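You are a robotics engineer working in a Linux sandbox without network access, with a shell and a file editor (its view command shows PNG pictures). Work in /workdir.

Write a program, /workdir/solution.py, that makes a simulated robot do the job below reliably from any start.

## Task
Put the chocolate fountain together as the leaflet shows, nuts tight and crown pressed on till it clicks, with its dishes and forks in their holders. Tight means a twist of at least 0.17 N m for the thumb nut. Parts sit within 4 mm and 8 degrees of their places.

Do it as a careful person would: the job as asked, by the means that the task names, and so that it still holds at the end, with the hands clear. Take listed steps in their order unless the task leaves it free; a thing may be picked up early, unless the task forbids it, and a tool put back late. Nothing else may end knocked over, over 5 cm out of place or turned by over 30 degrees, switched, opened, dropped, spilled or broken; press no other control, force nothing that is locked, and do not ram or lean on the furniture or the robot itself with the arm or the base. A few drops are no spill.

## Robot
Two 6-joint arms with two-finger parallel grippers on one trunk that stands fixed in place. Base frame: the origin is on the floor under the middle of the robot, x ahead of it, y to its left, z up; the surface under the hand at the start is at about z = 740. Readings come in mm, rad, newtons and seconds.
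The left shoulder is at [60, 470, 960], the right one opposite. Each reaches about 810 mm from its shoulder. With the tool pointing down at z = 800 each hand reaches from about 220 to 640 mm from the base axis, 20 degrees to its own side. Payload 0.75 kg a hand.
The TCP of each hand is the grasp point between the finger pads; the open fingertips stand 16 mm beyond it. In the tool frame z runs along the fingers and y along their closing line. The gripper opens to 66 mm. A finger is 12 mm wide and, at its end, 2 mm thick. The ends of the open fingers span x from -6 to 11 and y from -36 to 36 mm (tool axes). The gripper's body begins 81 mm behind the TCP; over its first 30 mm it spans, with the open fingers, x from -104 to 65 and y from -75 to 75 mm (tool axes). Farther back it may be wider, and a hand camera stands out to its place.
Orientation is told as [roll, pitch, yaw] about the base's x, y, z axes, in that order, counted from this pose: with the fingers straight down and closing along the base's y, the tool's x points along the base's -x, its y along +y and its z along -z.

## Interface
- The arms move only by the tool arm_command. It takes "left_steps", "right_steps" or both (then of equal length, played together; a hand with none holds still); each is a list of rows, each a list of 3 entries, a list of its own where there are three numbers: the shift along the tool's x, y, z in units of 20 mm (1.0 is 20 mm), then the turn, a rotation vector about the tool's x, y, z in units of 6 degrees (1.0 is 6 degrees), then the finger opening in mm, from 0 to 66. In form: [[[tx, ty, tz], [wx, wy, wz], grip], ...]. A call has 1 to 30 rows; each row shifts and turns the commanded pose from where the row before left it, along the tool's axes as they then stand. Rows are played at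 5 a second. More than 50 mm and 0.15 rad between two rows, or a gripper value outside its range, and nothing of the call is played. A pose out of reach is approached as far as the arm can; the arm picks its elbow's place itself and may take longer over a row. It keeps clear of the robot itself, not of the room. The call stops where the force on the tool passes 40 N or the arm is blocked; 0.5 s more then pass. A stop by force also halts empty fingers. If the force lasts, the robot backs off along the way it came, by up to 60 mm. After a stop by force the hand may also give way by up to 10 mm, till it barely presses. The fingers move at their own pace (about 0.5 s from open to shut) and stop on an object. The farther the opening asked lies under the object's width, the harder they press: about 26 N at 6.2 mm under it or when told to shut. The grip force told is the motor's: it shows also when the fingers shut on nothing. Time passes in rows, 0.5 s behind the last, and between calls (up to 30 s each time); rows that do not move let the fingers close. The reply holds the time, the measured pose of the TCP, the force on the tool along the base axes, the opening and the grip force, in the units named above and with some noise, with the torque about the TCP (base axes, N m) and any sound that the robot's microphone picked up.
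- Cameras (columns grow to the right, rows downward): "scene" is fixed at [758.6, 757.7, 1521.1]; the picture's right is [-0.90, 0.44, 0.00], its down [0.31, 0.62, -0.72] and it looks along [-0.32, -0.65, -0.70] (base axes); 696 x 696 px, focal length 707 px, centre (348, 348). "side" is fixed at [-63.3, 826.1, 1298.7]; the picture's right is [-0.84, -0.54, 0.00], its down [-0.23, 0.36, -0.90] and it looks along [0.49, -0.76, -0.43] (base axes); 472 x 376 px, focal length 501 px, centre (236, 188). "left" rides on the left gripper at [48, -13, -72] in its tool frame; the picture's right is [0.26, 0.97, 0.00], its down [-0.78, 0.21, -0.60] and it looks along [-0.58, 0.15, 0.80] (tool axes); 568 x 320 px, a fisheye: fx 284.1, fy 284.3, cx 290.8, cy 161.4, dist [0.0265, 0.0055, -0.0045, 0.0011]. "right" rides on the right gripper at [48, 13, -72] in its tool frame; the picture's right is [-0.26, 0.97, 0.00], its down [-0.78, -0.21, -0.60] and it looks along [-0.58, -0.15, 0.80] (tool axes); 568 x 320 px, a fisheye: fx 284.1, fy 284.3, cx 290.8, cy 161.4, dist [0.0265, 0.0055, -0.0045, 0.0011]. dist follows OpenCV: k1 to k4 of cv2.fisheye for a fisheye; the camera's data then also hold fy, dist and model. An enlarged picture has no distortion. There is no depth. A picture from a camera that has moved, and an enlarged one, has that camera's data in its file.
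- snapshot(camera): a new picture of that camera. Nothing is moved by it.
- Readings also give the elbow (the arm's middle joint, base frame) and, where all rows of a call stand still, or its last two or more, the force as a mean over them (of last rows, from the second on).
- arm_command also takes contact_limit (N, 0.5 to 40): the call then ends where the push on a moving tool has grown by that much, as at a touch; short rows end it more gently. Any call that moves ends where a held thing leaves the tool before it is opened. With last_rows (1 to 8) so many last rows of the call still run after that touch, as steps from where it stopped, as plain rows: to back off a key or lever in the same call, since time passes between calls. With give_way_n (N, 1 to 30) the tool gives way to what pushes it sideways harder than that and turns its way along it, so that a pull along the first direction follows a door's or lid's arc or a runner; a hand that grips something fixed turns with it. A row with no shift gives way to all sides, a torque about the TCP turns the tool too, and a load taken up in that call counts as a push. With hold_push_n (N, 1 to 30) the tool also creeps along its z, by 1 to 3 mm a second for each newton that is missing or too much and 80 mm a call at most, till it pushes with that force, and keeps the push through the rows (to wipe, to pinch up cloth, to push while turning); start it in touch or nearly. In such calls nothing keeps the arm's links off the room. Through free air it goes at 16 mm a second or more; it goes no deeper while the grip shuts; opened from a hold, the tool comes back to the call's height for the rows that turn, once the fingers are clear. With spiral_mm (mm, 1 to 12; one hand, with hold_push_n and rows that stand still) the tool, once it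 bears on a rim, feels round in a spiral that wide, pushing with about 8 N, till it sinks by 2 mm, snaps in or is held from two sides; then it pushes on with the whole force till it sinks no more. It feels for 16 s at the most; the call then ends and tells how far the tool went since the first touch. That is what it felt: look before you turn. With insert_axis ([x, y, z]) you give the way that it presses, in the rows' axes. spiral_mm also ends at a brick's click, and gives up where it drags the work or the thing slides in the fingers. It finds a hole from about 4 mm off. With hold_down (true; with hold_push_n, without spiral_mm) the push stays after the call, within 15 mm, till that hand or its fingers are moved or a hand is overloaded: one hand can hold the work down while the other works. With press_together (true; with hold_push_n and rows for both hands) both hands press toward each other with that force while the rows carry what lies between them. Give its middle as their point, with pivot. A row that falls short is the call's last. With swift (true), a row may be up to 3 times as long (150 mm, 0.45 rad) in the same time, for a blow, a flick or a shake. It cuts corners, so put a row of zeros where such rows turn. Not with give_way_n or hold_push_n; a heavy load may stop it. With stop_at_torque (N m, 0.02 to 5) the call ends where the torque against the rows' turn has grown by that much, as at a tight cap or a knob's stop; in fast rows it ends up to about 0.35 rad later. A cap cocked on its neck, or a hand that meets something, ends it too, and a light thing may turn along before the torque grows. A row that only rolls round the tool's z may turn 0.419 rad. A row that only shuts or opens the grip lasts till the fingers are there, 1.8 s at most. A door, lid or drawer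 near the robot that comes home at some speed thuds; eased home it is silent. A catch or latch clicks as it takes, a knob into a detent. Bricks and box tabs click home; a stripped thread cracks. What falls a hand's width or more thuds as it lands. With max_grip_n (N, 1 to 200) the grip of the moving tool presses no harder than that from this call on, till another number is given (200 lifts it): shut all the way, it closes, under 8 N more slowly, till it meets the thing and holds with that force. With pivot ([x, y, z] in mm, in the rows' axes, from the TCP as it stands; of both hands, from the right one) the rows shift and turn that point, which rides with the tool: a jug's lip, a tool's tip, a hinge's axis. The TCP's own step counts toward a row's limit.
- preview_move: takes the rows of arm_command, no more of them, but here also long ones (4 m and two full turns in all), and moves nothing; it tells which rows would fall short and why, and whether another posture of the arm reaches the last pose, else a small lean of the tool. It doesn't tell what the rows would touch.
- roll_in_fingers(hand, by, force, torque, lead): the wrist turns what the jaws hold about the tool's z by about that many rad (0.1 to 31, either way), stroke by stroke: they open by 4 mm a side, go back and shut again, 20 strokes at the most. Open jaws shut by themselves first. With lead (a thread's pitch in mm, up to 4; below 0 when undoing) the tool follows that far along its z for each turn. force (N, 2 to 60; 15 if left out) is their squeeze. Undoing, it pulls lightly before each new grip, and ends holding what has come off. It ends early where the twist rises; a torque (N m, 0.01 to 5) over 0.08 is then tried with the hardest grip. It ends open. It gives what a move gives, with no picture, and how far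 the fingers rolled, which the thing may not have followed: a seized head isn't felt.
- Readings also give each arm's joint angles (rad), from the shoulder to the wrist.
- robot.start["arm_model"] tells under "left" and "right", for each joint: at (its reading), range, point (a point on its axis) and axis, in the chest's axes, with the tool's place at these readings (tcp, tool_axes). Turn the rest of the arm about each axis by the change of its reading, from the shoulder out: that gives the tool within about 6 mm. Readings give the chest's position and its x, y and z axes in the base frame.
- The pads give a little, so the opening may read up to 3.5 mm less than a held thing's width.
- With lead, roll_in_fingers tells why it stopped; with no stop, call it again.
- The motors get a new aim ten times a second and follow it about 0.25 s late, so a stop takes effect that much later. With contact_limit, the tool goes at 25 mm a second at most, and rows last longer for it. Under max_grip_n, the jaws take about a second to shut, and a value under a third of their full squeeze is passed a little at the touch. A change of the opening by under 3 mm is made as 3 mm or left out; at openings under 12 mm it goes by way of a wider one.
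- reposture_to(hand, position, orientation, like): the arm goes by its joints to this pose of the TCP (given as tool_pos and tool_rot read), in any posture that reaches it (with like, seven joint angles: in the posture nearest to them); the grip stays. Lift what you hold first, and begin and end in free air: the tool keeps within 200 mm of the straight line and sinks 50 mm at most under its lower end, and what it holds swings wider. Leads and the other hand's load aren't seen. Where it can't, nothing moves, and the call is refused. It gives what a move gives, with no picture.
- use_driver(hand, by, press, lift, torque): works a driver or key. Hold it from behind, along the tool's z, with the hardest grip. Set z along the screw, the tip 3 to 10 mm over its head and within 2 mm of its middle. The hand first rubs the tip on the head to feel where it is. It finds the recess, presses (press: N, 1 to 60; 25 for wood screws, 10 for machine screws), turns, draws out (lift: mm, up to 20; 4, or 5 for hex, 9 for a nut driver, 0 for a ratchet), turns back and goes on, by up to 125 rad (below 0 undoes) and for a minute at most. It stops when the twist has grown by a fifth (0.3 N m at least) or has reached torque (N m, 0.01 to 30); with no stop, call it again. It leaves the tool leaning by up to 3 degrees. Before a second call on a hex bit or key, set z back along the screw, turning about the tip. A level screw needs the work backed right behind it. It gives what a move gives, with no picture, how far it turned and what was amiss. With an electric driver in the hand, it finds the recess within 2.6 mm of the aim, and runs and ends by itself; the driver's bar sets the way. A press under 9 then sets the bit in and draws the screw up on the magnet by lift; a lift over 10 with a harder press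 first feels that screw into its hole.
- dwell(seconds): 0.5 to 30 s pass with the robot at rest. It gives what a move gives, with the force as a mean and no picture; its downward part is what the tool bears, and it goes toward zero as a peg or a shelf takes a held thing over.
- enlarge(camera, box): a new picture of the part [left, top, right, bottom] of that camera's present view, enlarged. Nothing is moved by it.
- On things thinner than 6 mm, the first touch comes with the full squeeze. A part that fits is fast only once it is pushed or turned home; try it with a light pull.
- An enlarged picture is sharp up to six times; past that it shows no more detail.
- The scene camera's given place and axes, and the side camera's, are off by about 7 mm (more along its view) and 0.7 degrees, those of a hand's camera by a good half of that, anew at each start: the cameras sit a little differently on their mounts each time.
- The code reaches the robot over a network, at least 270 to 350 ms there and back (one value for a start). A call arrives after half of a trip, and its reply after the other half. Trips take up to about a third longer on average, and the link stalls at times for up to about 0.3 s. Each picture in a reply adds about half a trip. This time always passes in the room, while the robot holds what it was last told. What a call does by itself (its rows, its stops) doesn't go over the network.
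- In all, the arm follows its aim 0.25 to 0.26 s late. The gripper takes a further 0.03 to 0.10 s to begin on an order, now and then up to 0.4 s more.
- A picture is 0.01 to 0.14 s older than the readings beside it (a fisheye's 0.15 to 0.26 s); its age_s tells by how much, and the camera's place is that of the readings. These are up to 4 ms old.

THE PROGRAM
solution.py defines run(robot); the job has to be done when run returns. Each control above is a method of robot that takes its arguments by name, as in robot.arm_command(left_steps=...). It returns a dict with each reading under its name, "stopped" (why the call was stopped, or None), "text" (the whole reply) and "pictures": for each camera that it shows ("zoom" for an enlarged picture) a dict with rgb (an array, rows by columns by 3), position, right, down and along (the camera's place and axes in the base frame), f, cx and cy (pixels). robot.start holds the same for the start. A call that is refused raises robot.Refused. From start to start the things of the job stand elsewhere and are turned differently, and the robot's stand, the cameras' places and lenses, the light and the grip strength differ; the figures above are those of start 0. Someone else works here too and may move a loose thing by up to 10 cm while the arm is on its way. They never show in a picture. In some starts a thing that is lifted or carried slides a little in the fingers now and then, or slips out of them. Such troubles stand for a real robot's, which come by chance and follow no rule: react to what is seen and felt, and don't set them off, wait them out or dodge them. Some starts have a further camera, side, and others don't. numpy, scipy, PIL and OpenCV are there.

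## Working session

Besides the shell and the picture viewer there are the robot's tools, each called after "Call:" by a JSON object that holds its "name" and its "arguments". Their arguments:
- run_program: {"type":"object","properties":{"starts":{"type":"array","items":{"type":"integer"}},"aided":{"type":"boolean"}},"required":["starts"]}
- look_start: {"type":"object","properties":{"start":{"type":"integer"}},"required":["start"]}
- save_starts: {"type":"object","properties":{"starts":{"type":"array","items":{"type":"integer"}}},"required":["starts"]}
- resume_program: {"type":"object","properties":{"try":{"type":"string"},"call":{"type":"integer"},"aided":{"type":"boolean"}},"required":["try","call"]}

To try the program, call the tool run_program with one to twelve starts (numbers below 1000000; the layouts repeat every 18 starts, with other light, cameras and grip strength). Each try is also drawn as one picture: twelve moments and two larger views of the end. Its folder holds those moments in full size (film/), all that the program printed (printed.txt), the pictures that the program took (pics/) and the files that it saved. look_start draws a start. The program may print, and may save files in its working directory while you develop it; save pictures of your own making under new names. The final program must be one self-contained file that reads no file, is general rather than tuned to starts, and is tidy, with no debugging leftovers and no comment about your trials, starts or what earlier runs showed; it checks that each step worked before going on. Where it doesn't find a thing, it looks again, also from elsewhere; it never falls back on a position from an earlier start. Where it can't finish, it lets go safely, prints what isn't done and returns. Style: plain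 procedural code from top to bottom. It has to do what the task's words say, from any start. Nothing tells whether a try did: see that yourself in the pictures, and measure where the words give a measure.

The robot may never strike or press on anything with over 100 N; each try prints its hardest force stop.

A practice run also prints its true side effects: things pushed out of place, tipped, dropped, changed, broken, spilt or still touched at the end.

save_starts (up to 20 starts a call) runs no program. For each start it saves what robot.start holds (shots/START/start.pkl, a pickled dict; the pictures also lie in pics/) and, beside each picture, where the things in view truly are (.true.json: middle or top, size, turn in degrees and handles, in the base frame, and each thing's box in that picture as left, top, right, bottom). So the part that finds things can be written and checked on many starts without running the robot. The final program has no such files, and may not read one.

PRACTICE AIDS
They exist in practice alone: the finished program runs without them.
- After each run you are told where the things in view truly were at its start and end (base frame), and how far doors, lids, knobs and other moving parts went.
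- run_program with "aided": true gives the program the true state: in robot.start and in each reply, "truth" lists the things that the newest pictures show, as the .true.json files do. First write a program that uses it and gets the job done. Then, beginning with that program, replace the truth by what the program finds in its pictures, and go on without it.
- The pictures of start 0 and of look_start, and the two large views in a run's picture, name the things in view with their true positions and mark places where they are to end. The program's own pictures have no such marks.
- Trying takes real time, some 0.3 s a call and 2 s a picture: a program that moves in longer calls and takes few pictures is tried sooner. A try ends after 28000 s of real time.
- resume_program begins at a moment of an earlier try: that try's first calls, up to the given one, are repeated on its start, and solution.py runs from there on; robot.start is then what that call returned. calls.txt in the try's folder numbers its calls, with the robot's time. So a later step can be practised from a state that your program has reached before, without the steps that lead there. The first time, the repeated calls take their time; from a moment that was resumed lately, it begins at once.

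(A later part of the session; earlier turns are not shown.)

```bash
cd /workdir && cat > t30.py <<'E'
import re,sys
for run in sys.argv[1:]:
    print('==',run);tw=[];n=0
    for l in open('runs/%s/printed.txt'%run):
        m=re.search(r'stroke .* w ([\d.]+) lag ([-\d.]+) tw ([-\d.]+)',l)
        if m: tw.append(float(m[3]))
        m=re.search(r'screw nut (\w+) o\d+ ([\d.]+) n\d+ \[(.*?)\]',l)
        if m:
            p=[float(x) for x in m[3].split()]
            if p[2]<80.6 or not tw: print('  ',m[1][0],'%5.1f %5.1f %5.1f'%tuple(p),*['%d'%(100*t) for t in tw])
            tw=[];n+=1
            if n>34: break
E
python3 t30.py 037_start58 037_start97 037_start77 037_start85 037_start45
```

```text
== 037_start58
   l  -0.2  56.2  84.2
   l  -9.7  60.8  80.2 -17 1 -2 1 -11 1
   l -11.1  62.1  79.5 -5 0 -2 -7 -9 -4
   l -12.2  61.9  78.9 -12 -6 -11 -7
   l -13.1  63.2  78.7 -8 -11 -7 -2
   l -13.2  63.8  78.5 0 -7 -10 2
   l -13.9  64.4  78.4 -5 0 4 0
   l -14.1  65.9  78.2 -11 -4 -6 -11
   l -14.2  65.5  78.0 -15 -3 -6 -10
   l -15.1  66.3  78.0 -2 -11 14 20
   l -14.9  67.1  77.8 21 23 9 16
   l -14.8  66.7  77.6 27 28 19 11
   r  -1.7 -56.6  84.2
   r  -3.0 -59.4  80.3 -4 12 -4 7 -1 -1
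   r  -2.8 -60.7  79.9 3 -1 -4 -4 -2 4
   r  -2.4 -60.4  79.0 -5 7 -1 -5 -1 3
   r  -2.5 -61.0  78.9 1 -4 -1 3
   r  -2.7 -61.3  78.8 -3 -5 -5 -5
   r  -2.4 -60.8  78.2 1 11 26 25
   r  -2.2 -61.1  78.3 26 16 8 24
== 037_start97
   l   1.5  57.1  84.0
   l  -9.5  63.6  80.2 -11 -10 -9 -17 -9 3
   l -11.3  63.8  79.2 -10 -7 -13 -7 -6 -9
   l -12.3  65.1  79.2 4 -13 -7 -2
   l -12.6  65.0  78.8 -12 -7 -7 -7
   l -13.6  65.9  78.6 -18 -4 -10 -12
   l -14.7  66.5  78.3 -10 -17 -2 -7
   l -15.3  66.8  78.0 -16 -5 8 19
   l -15.6  66.5  77.9 28 30 34 26
   l -16.2  66.6  77.8 8 33 36 21
   r  -1.9 -56.5  84.2
   r  -4.6 -59.1  80.6 2 2 22 0 -3 4
   r  -4.2 -58.9  79.8 11 2 3 4 -2 -2
   r  -4.4 -59.5  79.5 2 7 6 -2 0 0
   r  -4.1 -59.2  79.0 5 -3 -5 9
   r  -3.6 -59.4  79.0 0 2 0 -1
   r  -3.4 -60.0  78.7 -11 -10 -8 7
   r  -3.6 -60.3  78.5 6 -5 3 -6
   r  -3.7 -60.1  78.2 -1 12 19 24
   r  -3.5 -60.1  78.4 27 23 23 9
== 037_start77
   l   0.7  56.5  84.2
   l   1.6  57.0  80.1 6 4 0 4 -1 0
   l   1.8  57.1  79.6 -3 0 2 3 1 9
   l   1.9  56.8  78.8 -2 -6 5 1 2 23
   l   1.5  56.3  78.4 16 12 12 23
   l   0.9  57.1  78.7 27 6 8 25
   r  -0.9 -55.0  85.3
   r  -3.0 -57.4  79.8 3 2 3 9 18 15
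   r  -3.0 -56.9  79.7 20 20 18 17 18 19
   r  -3.1 -57.3  79.6 12 14 21 20 25 13
   r  -3.5 -57.4  79.9 16 16 16 22 16 21
   r  -0.7 -55.0  79.9 19
   r  -0.8 -54.9  79.7 18 15 16 18 21 22
   r  -0.9 -55.2  79.8 25 23 22 25 26 25
   r  -0.8 -55.0  79.5 28 21 26 20 18 21
   r  -0.7 -54.9  79.6 18 24 20 20 17 19
   r  -0.7 -55.0  79.5 21 14 20 22 15 25
   r  -0.7 -55.3  79.7 16 23 15 19 23 20
   r  -0.9 -55.5  79.5 20 18 17 13 18 16
   r  -1.1 -55.5  79.7 14 15 24 19 13 9
   r  -1.7 -55.8  79.6 17 15 15 10 8 18
   r  -1.7 -56.0  79.7 11 15 13 14 11 6
   r  -1.8 -55.8  79.4 9 12 8 11 12 13
== 037_start85
   l   0.1  56.8  83.8
   l  -0.8  57.8  80.2 2 -7 -8 -2 -13 -3
   l  -1.3  57.1  79.3 -7 -3 -6 0 -8 -4
   l  -1.3  57.7  79.1 -9 -9 -2 -3
   l  -1.5  58.3  78.8 -7 -9 -2 -8
   l  -1.5  57.7  78.5 -4 -11 3 -1
   l  -1.4  57.5  78.2 -12 -3 -9 -2
   l  -1.6  58.0  78.0 -10 -8 -7 -10
   l  -1.3  59.1  78.3 -13 -2 -6 6
   l  -1.3  58.9  78.0 26 30 26 17
   l  -1.5  57.6  77.5 23 33 24 17
   r   0.2 -55.9  85.1
   r  -1.7 -58.7  80.5 -3 -1 6 2 -3 -4
   r  -1.3 -58.5  80.0 -4 1 -2 -1 2 -1
   r  -1.2 -59.0  79.2 -2 0 1 -3 -3 2
   r  -1.5 -59.5  79.5 -7 -3 2 -4
   r  -1.5 -59.3  79.1 2 10 25 12 4 6
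   r  -1.8 -59.6  79.0 23 28 20 10
   r  -1.8 -59.6  79.0 27 24 17 9
== 037_start45
   l   0.4  56.6  84.1
   l   2.5  55.5  80.5 0 6 3 -4 2 -3
   l   2.9  55.6  80.1 2 -3 1 5 4 -2
   l   2.9  55.7  79.8 -5 -2 9 1 8 -5
   l   3.0  55.2  79.2 -6 3 9 -5 3 5
   l   2.7  55.7  79.1 -5 6 13 5
   l   2.6  55.4  79.0 3 0 7 5
   l   2.4  55.3  78.6 -2 -4 -1 5
   l   2.6  55.5  78.5 -2 7 6 3
   l   2.7  55.4  78.4 -1 -6 2 2
   l   2.5  55.4  78.4 9 3 6 18
   l   2.2  54.8  78.2 18 12 13 15
   l   1.9  55.0  78.1 15 20 16 16
   l   1.1  55.7  77.9 10 16 11 10
   l   1.4  55.2  78.1 11 15 16 18
   l   1.1  55.8  78.2 11 20 13 7
   l   1.0  55.8  78.2 13 18 18 12
   r  -0.3 -55.9  84.6
   r  -2.1 -57.5  79.7 -1 5 4 -2 0 0
   r  -2.4 -58.5  79.6 5 -4 3 -2 -2 7
   r  -2.1 -58.0  78.5 0 4 -4 8 26 16
   r  -2.0 -57.8  78.2 14 1 22 19
   r  -1.4 -57.6  78.2 17 -1 20 15
```

```bash
cd /workdir && for s in 58 97 85; do echo == $s; grep -n "stroke\|screw" runs/037_start$s/printed.txt | head -12 | cut -c1-110; done; echo 77; grep -n "stroke\|screw nut r" runs/037_start77/printed.txt | sed -n '38,62p' | cut -c1-110
```

```text
== 58
57:[324] screw nut left o63 0.88 n195 [-0.21 56.19 84.16] lean [-0.37 -0.2 ] yaw 15.16
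58:[344] stroke [ 0.25 -1.82  1.1 ] [-1.3  -0.89  0.19] w 23.9 lag -1.7 tw -0.12 []
59:[348] stroke [-0.07 -0.69  0.89] [-1.4  -0.44 -0.29] w 23.4 lag 2.0 tw -0.03 []
60:[353] stroke [-0.12  0.17 -0.31] [-1.79 -0.16 -0.79] w 23.9 lag -1.9 tw -0.06 []
61:[357] stroke [ 0.92  0.3  -0.42] [-2.83 -1.23 -0.9 ] w 23.4 lag 2.4 tw -0.11 []
62:[362] stroke [ 0.66 -0.04  0.32] [-2.31 -0.42  1.71] w 23.4 lag 1.9 tw 0.02 []
63:[366] stroke [ 0.48  0.29 -0.32] [-2.61 -0.47 -1.32] w 23.9 lag 5.2 tw -0.10 []
64:[367] screw nut left o64 0.91 n170 [-2.55 57.29 83.32] lean [-0.03 -0.1 ] yaw -0.00
65:[372] stroke [ 0.2  -0.02  0.06] [-1.11 -0.13 -1.02] w 23.4 lag 6.8 tw 0.02 []
66:[376] stroke [ 0.77 -0.16  0.52] [-2.15 -1.   -0.38] w 23.9 lag 1.9 tw 0.06 []
67:[381] stroke [0.7  0.08 0.25] [-1.98 -0.79 -0.77] w 23.9 lag 2.1 tw -0.06 []
68:[385] stroke [-0.53  0.07 -1.22] [-2.29  0.08 -1.91] w 23.4 lag -0.9 tw 0.11 []
== 97
50:[302] screw nut left o63 0.88 n201 [ 1.48 57.07 84.05] lean [-0.19 -0.03] yaw 14.80
51:[322] stroke [-0.65  0.03 -0.4 ] [-0.53  0.65  0.38] w 23.2 lag -2.8 tw -0.10 []
52:[326] stroke [-0.55 -1.53  0.3 ] [-2.03 -0.56  0.09] w 23.8 lag -4.3 tw -0.11 []
53:[330] stroke [-0.15  0.01  0.3 ] [-2.05 -1.06  0.98] w 23.2 lag -2.3 tw -0.15 []
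54:[335] stroke [-0.71  0.47 -0.7 ] [-2.1   0.05 -1.02] w 23.8 lag -3.1 tw -0.10 []
55:[339] stroke [-0.74 -0.3   0.51] [-2.6  -0.87  0.58] w 23.2 lag -4.1 tw -0.09 []
56:[343] stroke [-0.21 -0.42 -0.31] [-2.84 -0.86 -0.41] w 23.8 lag -5.8 tw -0.08 []
57:[344] screw nut left o64 0.92 n173 [-0.96 58.57 83.34] lean [0.01 0.02] yaw -0.00
58:[349] stroke [-0.37 -0.26  0.84] [-1.17  0.22  0.21] w 23.2 lag -1.5 tw -0.10 []
59:[353] stroke [0.6  0.29 0.73] [-1.63 -0.74  0.81] w 23.8 lag -0.3 tw -0.15 []
60:[358] stroke [-0.3  -0.63 -0.46] [-1.93 -0.7  -0.59] w 23.2 lag 0.1 tw -0.11 []
61:[362] stroke [ 0.19 -0.52  0.83] [-2.77 -0.68  0.51] w 23.8 lag 0.8 tw -0.06 []
== 85
55:[329] screw nut left o69 0.90 n190 [ 0.14 56.82 83.82] lean [ 0.14 -0.07] yaw 15.07
56:[349] stroke [-2.34 -0.37 -1.22] [ 0.18  0.79 -1.3 ] w 23.2 lag -1.2 tw -0.04 []
57:[353] stroke [-1.35 -1.66 -0.93] [-0.42  0.04 -0.53] w 23.9 lag -6.1 tw -0.08 []
58:[357] stroke [-0.42 -0.83 -0.07] [-0.11  0.45  0.21] w 23.2 lag -1.5 tw -0.00 []
59:[361] stroke [0.27 0.17 0.17] [-0.36  0.5  -0.19] w 23.9 lag -4.0 tw -0.03 []
60:[365] stroke [-0.7   0.34  0.69] [-0.93 -1.4   3.42] w 23.6 lag 4.5 tw -0.06 []
61:[370] stroke [-0.35 -0.4   0.65] [-0.62  0.09  0.08] w 23.6 lag -0.4 tw 0.02 []
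62:[371] screw nut left o70 0.89 n174 [-0.04 57.14 83.65] lean [-0.03 -0.05] yaw -0.00
63:[376] stroke [0.39 1.14 0.12] [ 0.03  0.93 -0.63] w 23.9 lag -3.6 tw -0.04 []
64:[380] stroke [ 0.07 -0.35 -0.47] [-0.15 -0.07 -0.82] w 23.6 lag -0.2 tw -0.12 []
65:[384] stroke [-0.93  0.15  0.13] [-0.03  0.75 -0.2 ] w 23.6 lag 0.3 tw -0.06 []
66:[388] stroke [ 0.73 -0.06  0.06] [-0.34 -0.12 -0.53] w 23.6 lag 1.2 tw -0.07 []
77
99:[505] stroke [ 0.36 -0.38  0.68] [ 0.44 -0.85  0.51] w 23.4 lag 1.1 tw 0.00 []
100:[509] stroke [ 0.42 -0.6   0.29] [ 0.38 -0.97 -0.09] w 23.9 lag 0.4 tw 0.02 []
101:[513] stroke [-0.4  -0.31 -0.4 ] [ 1.05  0.12 -0.79] w 23.4 lag 0.7 tw 0.03 []
102:[518] stroke [-0.01 -1.03 -1.11] [ 0.27 -1.07 -1.09] w 23.9 lag -2.1 tw 0.01 []
103:[522] stroke [-0.42 -0.04 -0.49] [ 1.12  0.18 -0.79] w 23.4 lag 4.3 tw 0.09 []
105:[528] stroke [-1.4   0.58  0.22] [1.1  0.65 0.23] w 23.9 lag 5.9 tw -0.02 []
106:[532] stroke [ 1.    0.29 -0.18] [ 0.37 -0.72 -0.57] w 23.4 lag 7.2 tw -0.06 []
107:[536] stroke [ 0.33  0.01 -0.09] [ 0.48 -0.38 -0.27] w 23.9 lag 4.2 tw 0.05 []
108:[541] stroke [-0.04  0.55 -0.99] [ 0.85  0.21 -1.17] w 23.4 lag 7.3 tw 0.01 []
109:[545] stroke [ 0.38 -0.03 -0.49] [ 0.86 -0.28 -0.97] w 23.9 lag -1.2 tw 0.02 []
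110:[549] stroke [ 0.34 -0.89  0.41] [ 0.18 -2.04  0.03] w 23.5 lag 21.4 tw 0.23 []
112:[555] stroke [-0.03  1.04 -0.18] [ 0.44 -2.64 -0.45] w 24.0 lag 17.6 tw 0.16 []
113:[557] stroke [ 1.26  0.53 -0.92] [ 0.11 -1.02 -1.62] w 24.0 lag 16.7 tw 0.12 []
114:[560] stroke [-0.51 -0.37 -0.76] [-0.76 -3.24 -0.9 ] w 23.4 lag 20.1 tw 0.12 []
115:[564] stroke [1.37 0.21 0.95] [-0.83 -3.43  0.13] w 23.3 lag 16.6 tw 0.23 []
117:[570] stroke [ 0.35 -0.98  0.61] [ 0.68 -3.31  0.35] w 23.8 lag 19.8 tw 0.27 []
118:[572] stroke [ 0.17  0.25 -0.01] [ 0.37 -1.45 -0.42] w 24.1 lag 15.7 tw 0.06 []
119:[575] stroke [-1.64  0.05 -0.06] [-0.86 -2.12 -0.11] w 23.8 lag 19.3 tw 0.08 []
120:[578] stroke [ 0.19 -0.12  0.55] [-1.74 -3.32  0.74] w 23.3 lag 16.6 tw 0.25 []
141:[674] screw nut right o96 0.80 n217 [ -0.89 -55.03  85.34] lean [-0.23 -0.  ] yaw 60.00
142:[694] stroke [ 2.94 -0.18 -0.39] [-0.03 -0.2  -1.  ] w 23.6 lag 18.9 tw -0.03 []
143:[698] stroke [ 1.32 -0.48 -1.45] [ 0.02 -0.46 -1.39] w 24.0 lag 17.4 tw -0.01 []
144:[702] stroke [ 1.55 -0.09 -0.63] [-0.18  0.21 -0.97] w 23.4 lag 26.4 tw 0.02 []
145:[706] stroke [ 0.57 -0.47 -1.12] [-0.23 -0.34 -1.05] w 23.9 lag 35.9 tw -0.00 []
146:[710] stroke [ 0.96 -0.52 -0.82] [-0.4  -0.57 -0.67] w 23.4 lag 31.9 tw 0.03 []
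```

```bash
cd /workdir && ls && wc -l src/* && cat src/10_math.py src/20_shapes.py src/30_vision.py
```

```text
G.json
G_out.json
an1.py
build.py
cams0.pkl
cams4.pkl
deta.pkl
detb.pkl
dev
dry.py
ed.py
exp
f1.py
f2.py
f3.py
f4.py
f5.py
f6.py
geo0.py
geo1.py
geo2.py
geo3.py
geo4.py
geo5.py
k1.py
k2.py
k3.py
k4.py
k5.py
k6.py
kin0.pkl
mont.py
o1
o2
off.py
ovs.py
pics
plot.py
resume.json
runs
shots
show.py
solution.py
src
src_ctx3
start0
survey.py
t1.py
t10.py
t11.py
t12.py
t13.py
t14.py
t15.py
t16.py
t17.py
t18.py
t19.py
t2.py
t20.py
t21.py
t22.py
t23.py
t24.py
t25.py
t26.py
t27.py
t28.py
t29.py
t3.py
t30.py
t4.py
t5.py
t6.py
t7.py
t8.py
t9.py
   85 src/10_math.py
  159 src/20_shapes.py
  283 src/30_vision.py
  113 src/40_arms.py
  146 src/45_room.py
  133 src/50_moves.py
  231 src/60_seeing.py
  152 src/65_finding.py
  141 src/70_grasps.py
  160 src/80_handling.py
  137 src/85_seating.py
  102 src/88_fastening.py
  138 src/90_job.py
 1980 total
import itertools

import numpy as np
import cv2
from scipy.spatial import ConvexHull
from scipy.spatial.transform import Rotation


# ---------------------------------------------------------------- frames

EX, EY, EZ = np.eye(3)
DOWN = np.diag([-1.0, 1.0, -1.0])
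RAD = np.pi / 180
norm = np.linalg.norm


def unit(v):
    return v / np.maximum(norm(v, axis=-1, keepdims=True), 1e-12)


def turn(w):
    return cv2.Rodrigues(np.array(w, float))[0]


def turn_of(R):
    return Rotation.from_matrix(R).as_rotvec()


def frame(p=(0, 0, 0), R=None):
    M = np.eye(4)
    M[:3, 3] = p
    if R is not None:
        M[:3, :3] = R
    return M


def inverse(M):
    return frame(-M[:3, :3].T @ M[:3, 3], M[:3, :3].T)


def carry(M, P):
    return np.asarray(P, float) @ M[:3, :3].T + M[:3, 3]


def shifted(M, d):
    return frame(M[:3, 3] + d, M[:3, :3])


def turned(M, w, about=None):
    """M turned by the rotation vector w about a point, its own origin by default."""
    c = M[:3, 3] if about is None else np.asarray(about, float)
    R = turn(w)
    return frame(c + R @ (M[:3, 3] - c), R @ M[:3, :3])


def upright(p, yaw=0.0):
    return frame(p, turn(EZ * yaw))


def yaw_of(M):
    return np.arctan2(M[1, 0], M[0, 0])


def lean_of(M):
    return np.arccos(np.clip(M[2, 2], -1, 1))


def wrap(a, period=2 * np.pi):
    return (a + period / 2) % period - period / 2


def swing(a, b):
    """The smallest rotation vector that takes direction a to direction b."""
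    c = np.cross(a, b)
    return unit(c) * np.arctan2(norm(c), np.dot(a, b))


def blend(A, B, t):
    w = turn_of(B[:3, :3] @ A[:3, :3].T)
    return frame(A[:3, 3] + t * (B[:3, 3] - A[:3, 3]), turn(t * w) @ A[:3, :3])


def tool_axes(heading, tilt):
    """Fingers tilted up from straight down toward a heading, closing along a level line."""
    return turn(EZ * heading) @ turn(-EY * tilt) @ DOWN


# ---------------------------------------------------------------- shapes (mm, z up from the foot)

def make_shape(middle, size, rings=(), sides=(), lines=(), cones=(), hulls=(), bulk=()):
    """A shape within size of its middle: edges to look for (rings, outlines of cones, lines), surfaces that hide things
    (cones, convex hulls) and the room it takes up (blocks)."""
    return {"middle": np.array(middle, float), "size": size, "rings": np.array(rings, float).reshape(-1, 4),
            "sides": np.array(sides, float).reshape(-1, 6), "lines": np.array(lines, float).reshape(-1, 2, 3),
            "cones": np.array(cones, float).reshape(-1, 6), "hulls": list(hulls), "bulk": np.array(bulk, float).reshape(-1, 9)}


def block(r, z0, z1, x=0, y=0, half=(0, 0), hollow=-1e4):
    """An upright block: all within r of a rectangle, but for a hollow round its middle. The last number is its yaw."""
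    return (x, y, *half, r, hollow, z0, z1, 0)


def lathe(profile, x=0, y=0):
    return [(x, y, *a, *b) for a, b in zip(profile, profile[1:])]


def rings_at(points, x=0, y=0):
    return [(x, y, r, z) for r, z in points]


def outline(corners, z):
    return [((*corners[i - 1], z), (*corners[i], z)) for i in range(len(corners))]


def hull(points):
    return np.unique(np.round(ConvexHull(np.array(points, float)).equations, 6), axis=0)


def prism(corners, z0, z1):
    return hull([(*p, z) for p in corners for z in (z0, z1)])


def oblong(x0, x1, y0, y1):
    return [(x0, y0), (x1, y0), (x1, y1), (x0, y1)]


def turned_part(profile, rings, sides, bulk):
    r, h = np.max(profile, axis=0)
    return make_shape((0, 0, h / 2), np.hypot(r, h / 2), rings_at([profile[i] for i in rings]),
                      [lathe(profile)[i] for i in sides], cones=lathe(profile), bulk=bulk)


STUDS = [(0, 56), (0, -56)]
RINGS = [(0, 152), (0, -152)]
SOCKETS = [(64, 124), (-64, 124), (64, -124), (-64, -124)]
RACK = np.array([145, 0, 0])
RACK_HOLES = [(0, 0), (0, 60), (0, 120), (0, 180)]
AUGER_HOLE = (0, -60)
TRAY_TOP, SOCKET_TOP, MOTOR_TOP, STUD_TOP, FLANGE_TOP, TOWER_TOP = 12, 52, 70, 92, 78, 243
MAT_THICKNESS = 12


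def base_shape():
    tray = [(sx * 58.2 + 29.3 * np.cos(a), sy * 160.5 + 29.3 * np.sin(a))
            for k, (sx, sy) in enumerate(((1, 1), (-1, 1), (-1, -1), (1, -1)))
            for a in (k + np.linspace(0, 1, 5)) * np.pi / 2]
    rings, sides = rings_at([(79.9, TRAY_TOP), (74.35, 68.45), (8.9, 74.9)]), []
    cones = lathe([(79.9, TRAY_TOP), (79.9, 52), (74.35, 68.45), (72, MOTOR_TOP), (8.9, MOTOR_TOP), (8.9, 74.9), (0, 74.9)])
    for x, y in STUDS:
        sides += lathe([(2.95, MOTOR_TOP + 2), (2.95, STUD_TOP - 2)], x, y)
        cones += lathe([(2.9, MOTOR_TOP), (2.9, STUD_TOP)], x, y)
    for x, y in RINGS:
        wall = [(26.6, TRAY_TOP), (27.7, 19.8), (28.9, 19.2), (29.4, TRAY_TOP)]
        rings += rings_at(wall, x, y)
        cones += lathe(wall, x, y)
    for x, y in SOCKETS:
        post = [(10.75, TRAY_TOP), (10.75, SOCKET_TOP), (6, SOCKET_TOP), (0, SOCKET_TOP)]
        rings += rings_at(post[:3], x, y)
        sides += lathe(post, x, y)[:1]
        cones += lathe(post, x, y)
    bulk = [block(30, 0, TRAY_TOP, half=(58, 160)), block(80, 0, MOTOR_TOP)] + [block(11, 0, SOCKET_TOP, *p) for p in SOCKETS]
    bulk += [block(29.5, 0, 20, *p) for p in RINGS] + [block(3, 0, STUD_TOP, *p) for p in STUDS]
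    return make_shape((0, 0, 30), 205, rings, sides, outline(tray, 11.3), cones, [prism(np.array(tray) * 0.995, 0, 11)], bulk)


def rack_shape():
    bar, stand = oblong(-14.05, 14.05, -25.1, 205.1), oblong(-20.05, 20.05, -80.05, -39.95)
    return make_shape((0, 60, 35), 155, [(x, y, 4.85, 35) for x, y in RACK_HOLES] + [(*AUGER_HOLE, 10.5, 40)],
                      lines=outline(bar, 35) + outline(stand, 40), hulls=[prism(bar, 0, 35), prism(stand, 0, 40)],
                      bulk=[block(0, 0, 35, 0, 90, (14, 115)), block(0, 0, 40, *AUGER_HOLE, (20, 20))])


def bowl_shape():
    shape = turned_part([(0, 3), (9.55, 3), (80, 3), (92.35, 22), (92.35, 36), (95, 36), (95, 22), (83, 0)], [1, 2, 4, 5], [],
                        [block(95, 0, 36, hollow=91), block(92, 0, 14, hollow=82), block(83, 0, 3)])
    shape["rings"] = np.vstack([shape["rings"], [(x, y, 3.55, 3) for x, y in STUDS]])
    return shape


def tower_shape():
    shape = turned_part([(22, 5), (22, 64.9), (19, 64.9), (19, 100.9), (16, 100.9), (16, 136.9), (13.45, 136.9),
                         (13.45, 170), (11, 170)], [1, 3, 5, 7, 8], [0, 2, 4, 6],
                        [block(22, 0, 5, half=(0, 48)), block(22, 0, 65), block(19, 0, 101), block(16, 0, 137), block(13.5, 0, 170)])
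    flange = [(-12, 70), (12, 70), (26, 20), (26, -20), (12, -70), (-12, -70), (-26, -20), (-26, 20)]
    shape["rings"] = np.vstack([shape["rings"], [(x, y, 3.5, 5) for x, y in STUDS]])
    return dict(shape, size=112, lines=np.array(outline(flange, 5), float), hulls=[prism(flange, 0, 5)])


def auger_shape():
    shape = turned_part([(4.5, 0), (4.5, 158), (6.45, 159.5), (6.45, 185.3), (6.2, 185.9), (0, 185.9)], [2, 4], [0, 2],
                        [block(9, 0, 157), block(6.5, 0, 186)])
    a = -np.arange(126) * np.pi / 6
    flights = [np.column_stack([9.05 * np.sin(a), -9.05 * np.cos(a), top + a / (2 * np.pi) * 14.6]) for top in (157.1, 155.8)]
    return dict(shape, lines=np.array([pair for flight in flights for pair in zip(flight, flight[1:])]))


def tier_shape(skirt, bore):
    return turned_part([(skirt - 0.1, 0), (skirt - 4.05, 9), ((skirt + bore) / 2, 17), (bore + 3.05, 22), (bore + 3.05, 34),
                        (bore, 34)], [0, 3, 4, 5] + [1] * (skirt > 60), [3],
                       [block(skirt, 0, 9), block((skirt + bore) / 2, 0, 17), block(bore + 3, 0, 34)])


def slab(z, x0, x1, y0, y1):
    return [(x, y, z) for x, y in oblong(x0, x1, y0, y1)]


def finger_pieces(opening):
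    """Corners of the convex pieces of both fingers, in the tool's frame."""
    root = slab(-36, -22.5, 17.7, 5.5, 26)
    pieces = (slab(TIP[2], -1.2, 8, 0, 2) + root, root + slab(-47, -27, 26, 5.5, 30) + slab(-57, -27, 26, 5.5, 31) + slab(-81, -20, 17, 5.5, 31))
    return [(np.array(p) + EY * opening / 2) * [1, side, 1] for side in (-1, 1) for p in pieces]


def body_pieces(hand):
    """Corners of the gripper's rail, counterweight, camera and neck."""
    y = -13 if hand == "left" else 13
    return [np.array(p, float) for p in (
        slab(-81, -24, 22, -75, 75) + slab(-111, -24, 22, -75, 75) + slab(-111, -36, 36, -20, 20),
        [(x, side * 24, z) for x, z in ((-103, -95), (-62, -113), (-117, -123), (-74, -143)) for side in (-1, 1)],
        slab(-70, 44, 54, y - 8, y + 8) + slab(-82, 40, 66, y - 13, y + 13) + slab(-94, 48, 62, y - 10, y + 10),
        slab(-111, -45, 22, -27, 27) + slab(-215, -45, 22, -27, 27))]


def fingers_shape(opening):
    outlines = [((-1.16, -0.1, 15.7), (-20.1, 5.1, -30)), ((8.04, -0.1, 15.7), (-1.16, -0.1, 15.7)), ((8.04, 2, 15.7), (16.46, 23.06, -30))]
    return make_shape(TIP, 130, lines=[(np.array(line) + EY * opening / 2) * [1, side, 1] for side in (-1, 1) for line in outlines])


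TIP = np.array([3.4, 0, 15.7])
SHAPES = {
    "base": base_shape(),
    "rack": rack_shape(),
    "bowl": bowl_shape(),
    "tower": tower_shape(),
    "nut": turned_part([(3.25, 0), (12.2, 0), (12.2, 14), (3.25, 14)], [0, 1, 2, 3], [1], [block(12.3, 0, 14)]),
    "auger": auger_shape(),
    "large tier": tier_shape(64, 19.5),
    "medium tier": tier_shape(52, 16.5),
    "small tier": tier_shape(40, 14),
    "crown": turned_part([(17.5, 0), (17.5, 35), (21.45, 40), (21.45, 46), (0, 46)], [0, 2, 3], [0, 2], [block(21.5, 0, 46)]),
    "dish": turned_part([(25.4, 1.35), (25.5, 36), (22.85, 36), (0, 36)], [0, 1, 2], [0], [block(25.5, 0, 36)]),
    "fork": turned_part([(1.75, 24), (1.75, 99.6), (3.8, 99.6), (5.95, 104), (5.95, 156.7), (5, 157.8), (0, 157.8)], [2, 5], [0, 2, 3],
                        [block(2.5, 0, 100), block(6, 100, 158)]),
}


# ---------------------------------------------------------------- pictures

def make_view(picture):
    """A picture with its camera's pose and lens, and a smoothed copy for finding edges."""
    axes = np.array([picture["right"], picture["down"], picture["along"]], float).T
    u, _, vt = np.linalg.svd(axes)
    rgb = np.ascontiguousarray(picture["rgb"], np.uint8)
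    soft = cv2.GaussianBlur(rgb.astype(np.float32), (0, 0), 0.9)
    return {"rgb": rgb, "soft": 16 * np.sqrt(soft + 12), "pose": frame(picture["position"], u @ vt),
            "f": np.array([picture["f"], picture.get("fy", picture["f"])]),
            "c": np.array([picture["cx"], picture["cy"]]) - 0.5,
            "dist": picture.get("dist") if picture.get("model") == "fisheye" else None, "screens": [], "doubt": 0.12}


def project(view, P):
    Q = (np.asarray(P, float) - view["pose"][:3, 3]) @ view["pose"][:3, :3]
    if view["dist"] is None:
        return Q[..., :2] / np.maximum(Q[..., 2:], 1.0) * view["f"] + view["c"]
    r = np.maximum(norm(Q[..., :2], axis=-1, keepdims=True), 1e-9)
    a = np.arctan2(r, Q[..., 2:])
    bent = a * np.polyval(np.append(view["dist"][::-1], 1), a * a)
    return Q[..., :2] / r * bent * view["f"] + view["c"]


def sight(view, uv):
    """Directions of the lines of sight through pixels."""
    d = (np.asarray(uv, float) - view["c"]) / view["f"]
    if view["dist"] is not None:
        bent = np.maximum(norm(d, axis=-1, keepdims=True), 1e-9)
        a = bent
        for _ in range(5):
            a = bent / np.polyval(np.append(view["dist"][::-1], 1), a * a)
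        d = np.concatenate([d / bent * np.sin(a), np.cos(a)], -1)
    else:
        d = unit(np.concatenate([d, np.ones_like(d[..., :1])], -1))
    return d @ view["pose"][:3, :3].T


def at_height(view, uv, z):
    d, eye = sight(view, uv), view["pose"][:3, 3]
    return eye + d * (z - eye[2]) / np.minimum(d[..., 2:], -1e-3)


def in_picture(view, uv, margin=3):
    h, w = view["rgb"].shape[:2]
    return (uv[..., 0] > margin) & (uv[..., 0] < w - 1 - margin) & (uv[..., 1] > margin) & (uv[..., 1] < h - 1 - margin)


def pixels(image, uv):
    flat = np.asarray(uv, np.float32).reshape(len(uv), -1, 2)
    got = cv2.remap(image, flat[..., 0], flat[..., 1], cv2.INTER_LINEAR, borderMode=cv2.BORDER_REPLICATE)
    return got.reshape(uv.shape[:-1] + image.shape[2:])


def px_per_mm(view, p):
    return view["f"][0] / norm(np.asarray(p) - view["pose"][:3, 3])


# ---------------------------------------------------------------- what hides what

def hidden_by(shape, P, eye, skin=0.8):
    """Which points a shape hides from an eye, all in the shape's own frame."""
    reach = norm(eye - P, axis=1)
    D = (eye - P) / reach[:, None]
    hidden = np.zeros(len(P), bool)
    cones = shape["cones"]
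    if len(cones):
        x, y, r0, z0, r1, z1 = (c[None] for c in cones.T)
        px, py, pz = P[:, :1] - x, P[:, 1:2] - y, P[:, 2:]
        dx, dy, dz = D[:, :1], D[:, 1:2], D[:, 2:]
        flat = np.abs(z1 - z0) < 1e-6
        t = (z0 - pz) / np.where(np.abs(dz) < 1e-9, 1e-9, dz)
        r = np.hypot(px + t * dx, py + t * dy)
        hit = flat & (t > skin) & (t < reach[:, None]) & (r > np.minimum(r0, r1) - 1e-6) & (r < np.maximum(r0, r1))
        k = (r1 - r0) / np.where(flat, 1, z1 - z0)
        here = r0 + k * (pz - z0) - 0.05
        a = dx * dx + dy * dy - (k * dz) ** 2
        a = np.where(np.abs(a) < 1e-9, 1e-9, a)
        b = px * dx + py * dy - here * k * dz
        square = b * b - a * (px * px + py * py - here * here)
        root = np.sqrt(np.maximum(square, 0))
        for t in ((-b - root) / a, (-b + root) / a):
            z = pz + t * dz
            hit |= ~flat & (square > 0) & (t > skin) & (t < reach[:, None]) & ((z - z0) * (z - z1) < 0)
        hidden |= hit.any(1)
    for planes in shape["hulls"]:
        out, rate = P @ planes[:, :3].T + planes[:, 3] + 0.05, D @ planes[:, :3].T
        t = -out / np.where(np.abs(rate) < 1e-9, 1e-9, rate)
        enter = np.where(rate < 0, t, -1e9).max(1)
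        leave = np.where(rate >= 0, t, 1e9).min(1)
        hidden |= (enter < leave) & (leave > skin) & (enter < reach)
    return hidden


def hidden_in(view, P, screens):
    hidden = np.zeros(len(P), bool)
    eye = view["pose"][:3, 3]
    rays = unit(P - eye)
    for shape, pose in screens:
        near = ~hidden & (norm(np.cross(rays, carry(pose, shape["middle"]) - eye), axis=1) < shape["size"])
        if near.any():
            back = inverse(pose)
            hidden[near] = hidden_by(shape, carry(back, P[near]), carry(back, eye))
    return hidden


def edge_points(shape, eye, step):
    """Points along a shape's edges and outlines as seen from an eye, their directions and their edge's number."""
    P, D, which = [], [], []

    def add(points, directions):
        which.append(np.full(len(points), len(P)))
        P.append(points)
        D.append(np.broadcast_to(directions, points.shape))

    def add_line(a, b):
        n = int(np.clip(norm(b - a) / step, 1, 30))
        add(a + (np.arange(n)[:, None] + 0.5) / n * (b - a), unit(b - a))

    for x, y, r, z in shape["rings"]:
        a = np.linspace(0, 2 * np.pi, int(np.clip(2 * np.pi * r / step, 12, 90)), endpoint=False)
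        c, s = np.cos(a), np.sin(a)
        add(np.stack([x + r * c, y + r * s, z + 0 * c], 1), np.stack([-s, c, 0 * c], 1))
    for x, y, r0, z0, r1, z1 in shape["sides"]:
        cos = (r0 + (r1 - r0) / (z1 - z0) * (eye[2] - z0)) / max(np.hypot(eye[0] - x, eye[1] - y), 1e-6)
        for sign in (-1, 1) if abs(cos) < 0.9 else ():
            a = np.arctan2(eye[1] - y, eye[0] - x) + sign * np.arccos(cos)
            out = np.array([np.cos(a), np.sin(a), 0])
            add_line(np.array([x, y, z0]) + r0 * out, np.array([x, y, z1]) + r1 * out)
    for a, b in shape["lines"]:
        add_line(a, b)
    return np.concatenate(P), np.concatenate(D), np.concatenate(which)


def seen_edges(view, shape, pose, screens=(), spacing=7):
    """The edge points of a shape at a pose that a view should show: own-frame points, pixels and pixel normals."""
    eye = carry(inverse(pose), view["pose"][:3, 3])
    P, D, which = edge_points(shape, eye, spacing / px_per_mm(view, carry(pose, shape["middle"])))
    W = carry(pose, P)
    uv = project(view, W)
    keep = in_picture(view, uv) & ((W - view["pose"][:3, 3]) @ view["pose"][:3, 2] > 10)
    keep[keep] = ~hidden_by(shape, P[keep], eye)
    keep[keep] = ~hidden_in(view, W[keep], list(screens) + view["screens"])
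    cells = np.round(uv[keep] / (0.7 * spacing)) @ [1e3, 1e6] + which[keep]
    keep[keep] = np.isin(np.arange(len(cells)), np.unique(cells, return_index=True)[1])
    along = unit(project(view, W[keep] + 0.2 * D[keep] @ pose[:3, :3].T) - uv[keep])
    return P[keep], uv[keep], along[:, ::-1] * [1, -1], which[keep]


# ---------------------------------------------------------------- fitting a shape to edges

def edge_strength(view, uv, normal, reach, width=2):
    """Strength of the colour change across each point's normal, at whole pixels from -reach to reach."""
    across = np.arange(-reach - 1, reach + 2)[None, :, None, None] * normal[:, None, None]
    along = np.linspace(-width, width, 3)[None, None, :, None] * (normal[:, ::-1] * [1, -1])[:, None, None]
    colours = pixels(view["soft"], uv[:, None, None] + across + along).mean(2)
    return norm(colours[:, 2:] - colours[:, :-2], axis=2) / 2


def nearest_edges(view, uv, normal, reach):
    """For each point the offset of the likeliest edge along its normal, and how distinct that edge is (0 to 1)."""
    g = edge_strength(view, uv, normal, reach + 1)
    left, mid, right = g[:, :-2], g[:, 1:-1], g[:, 2:]
    offsets = np.arange(-reach, reach + 1)
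    distinct = mid ** 2 / (mid ** 2 + 2.5 ** 2) * (mid >= left) * (mid > right)
    best = (distinct * mid ** 0.5 * np.exp(-1.5 * (offsets / reach) ** 2)).argmax(1)
    i = np.arange(len(uv))
    curve = np.minimum(left[i, best] - 2 * mid[i, best] + right[i, best], -1e-6)
    return offsets[best] + np.clip(0.5 * (left[i, best] - right[i, best]) / curve, -0.5, 0.5), distinct[i, best]


def nudged(pose, x, about):
    """The pose after a shift x[:3] and a turn x[3:] about a point."""
    return shifted(turned(pose, x[3:], about), x[:3])


def pixel_rates(view, W, about):
    """How the pixels of points move with a shift and a turn about a point: n x 2 x 6."""
    uv = project(view, W)
    J = np.stack([(project(view, W + 0.05 * e) - uv) / 0.05 for e in np.eye(3)], 2)
    return np.concatenate([J, np.cross((W - about)[:, None], J)], 2)


def edge_maps(view, tolerance):
    """For eight directions, where the picture has an edge across that direction within some pixels."""
    level = int(np.clip(np.log2(max(tolerance, 1) / 1.5), 0, 2))
    if ("maps", level) not in view:
        image = view["soft"]
        for _ in range(max(level - 1, 0)):
            image = cv2.pyrDown(image)
        gx, gy = cv2.Sobel(image, -1, 1, 0) / 8, cv2.Sobel(image, -1, 0, 1) / 8
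        g = [norm(gx * np.float32(np.cos(a)) + gy * np.float32(np.sin(a)), axis=2) for a in np.arange(8) * np.pi / 8]
        maps = []
        for k in range(8):
            own = np.maximum(g[k] - 1.5 * g[k - 4], 0) ** 2
            own = cv2.GaussianBlur(own / (own + 2.5 ** 2), (0, 0), 1.0)
            maps.append(cv2.GaussianBlur(cv2.dilate(own, np.ones((3, 3))), (0, 0), 1.0 + 0.8 * (level > 0)))
        view["maps", level] = np.stack(maps)
    return view["maps", level], 2 ** max(level - 1, 0)


def vote(view, shape, pose, moves, about, grain, screens=(), most=260):
    """How well the shape's edges meet the picture's after each of many small moves; grain (mm) is their spacing."""
    P, uv, normal, _ = seen_edges(view, shape, pose, screens)
    if len(P) < 8:
        return np.zeros(len(moves))
    some = slice(None, None, int(np.ceil(len(P) / most)))
    P, uv, normal = P[some], uv[some], normal[some]
    maps, shrink = edge_maps(view, grain * px_per_mm(view, carry(pose, shape["middle"])))
    J = pixel_rates(view, carry(pose, P), about).astype(np.float32)
    direction = np.round(np.arctan2(normal[:, 1], normal[:, 0]) * 8 / np.pi).astype(int) % 8
    col, row = (np.clip(((uv[:, k:k + 1] + J[:, k] @ moves.T.astype(np.float32)) / shrink + 0.5).astype(np.int32),
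                        0, maps.shape[2 - k] - 1) for k in (0, 1))
    return maps[direction[:, None], row, col].sum(0) / (len(P) + 15)


def move_grid(*axes):
    """All sums of multiples of some moves; each axis is (move as six numbers, extent, step)."""
    ticks = [np.arange(-int(np.ceil(extent / step)), int(np.ceil(extent / step)) + 1) * step for _, extent, step in axes]
    return np.stack(np.meshgrid(*ticks, indexing="ij"), -1).reshape(-1, len(axes)) @ np.array([a[0] for a in axes])


def as_shift(d):
    return np.append(d, np.zeros(3))


def as_turn(w):
    return np.append(np.zeros(3), w)


def best_moves(moves, scores, count, apart, lever):
    """The best-scoring moves that differ from each other; lever (mm) weighs turns against shifts."""
    scores, weights, found = scores.copy(), np.repeat([1.0, lever], 3), []
    while len(found) < count and scores.max() > 0:
        found.append(moves[scores.argmax()])
        scores[norm((moves - found[-1]) * weights, axis=1) < apart] = 0
    return found


def fit(parts, pose, views, spread, about=None, reaches=(3, 2, 1.2, 0.8, 0.6), screens=(), prior=None):
    """Fit a rigid group of shapes, given as (shape, pose within the group), to the edges in some views.

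    spread is how far the pose may be from the prior (three shifts and three turns about a point, or their covariance).
    Gives the pose, the share
    of edge points that were found, their number, and the remaining uncertainty as a covariance."""
    prior = pose if prior is None else prior
    anchor = parts[0][0]["middle"] if about is None else carry(inverse(pose), about)
    stiffness = np.linalg.inv(spread) if np.ndim(spread) == 2 else np.diag(1 / np.array(spread, float) ** 2)
    found, count, H = 0.0, 0, stiffness
    for reach in reaches:
        about = carry(pose, anchor)
        rows = []
        for view in views:
            own = []
            for k, (shape, within) in enumerate(parts):
                others = [(s, pose @ M) for i, (s, M) in enumerate(parts) if i != k]
                P, uv, normal, _ = seen_edges(view, shape, pose @ within, others + list(screens))
                if len(P):
                    W = carry(pose @ within, P)
                    scale = view["f"][0] / norm(W - view["pose"][:3, 3], axis=1)
                    span = max(2, int(round(reach * np.median(scale))))
                    offset, distinct = nearest_edges(view, uv, normal, span)
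                    J = np.einsum("ni,nij->nj", normal, pixel_rates(view, W, about))
                    own.append(np.column_stack([J, offset, distinct, 0 * offset + max(0.6, span / 3), np.hypot(0.4, view["doubt"] * scale)]))
            if own:
                own = np.vstack(own)
                own[:, 9] *= np.sqrt(1 + len(own) / 10)
                rows.append(own)
        if not rows:
            return {"pose": pose, "found": 0.0, "count": 0, "cov": np.linalg.inv(stiffness)}
        rows = np.vstack(rows)
        J, (offset, distinct, slack, noise) = rows[:, :6], rows[:, 6:].T
        home = np.append(carry(prior, anchor) - about, turn_of(prior[:3, :3] @ pose[:3, :3].T))
        x = np.zeros(6)
        for wide in (2.0, 1.0, 1.0):
            weight = distinct / (1 + ((offset - J @ x) / (wide * slack)) ** 2) ** 2 / noise ** 2
            H = J.T @ (J * weight[:, None]) + stiffness
            x = np.linalg.solve(H, J.T @ (weight * offset) + stiffness @ home)
        pose = nudged(pose, x, about)
        found, count = np.mean(distinct / (1 + ((offset - J @ x) / (1.5 * slack)) ** 4)), len(rows)
    return {"pose": pose, "found": found, "count": count, "cov": np.linalg.inv(H)}
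```

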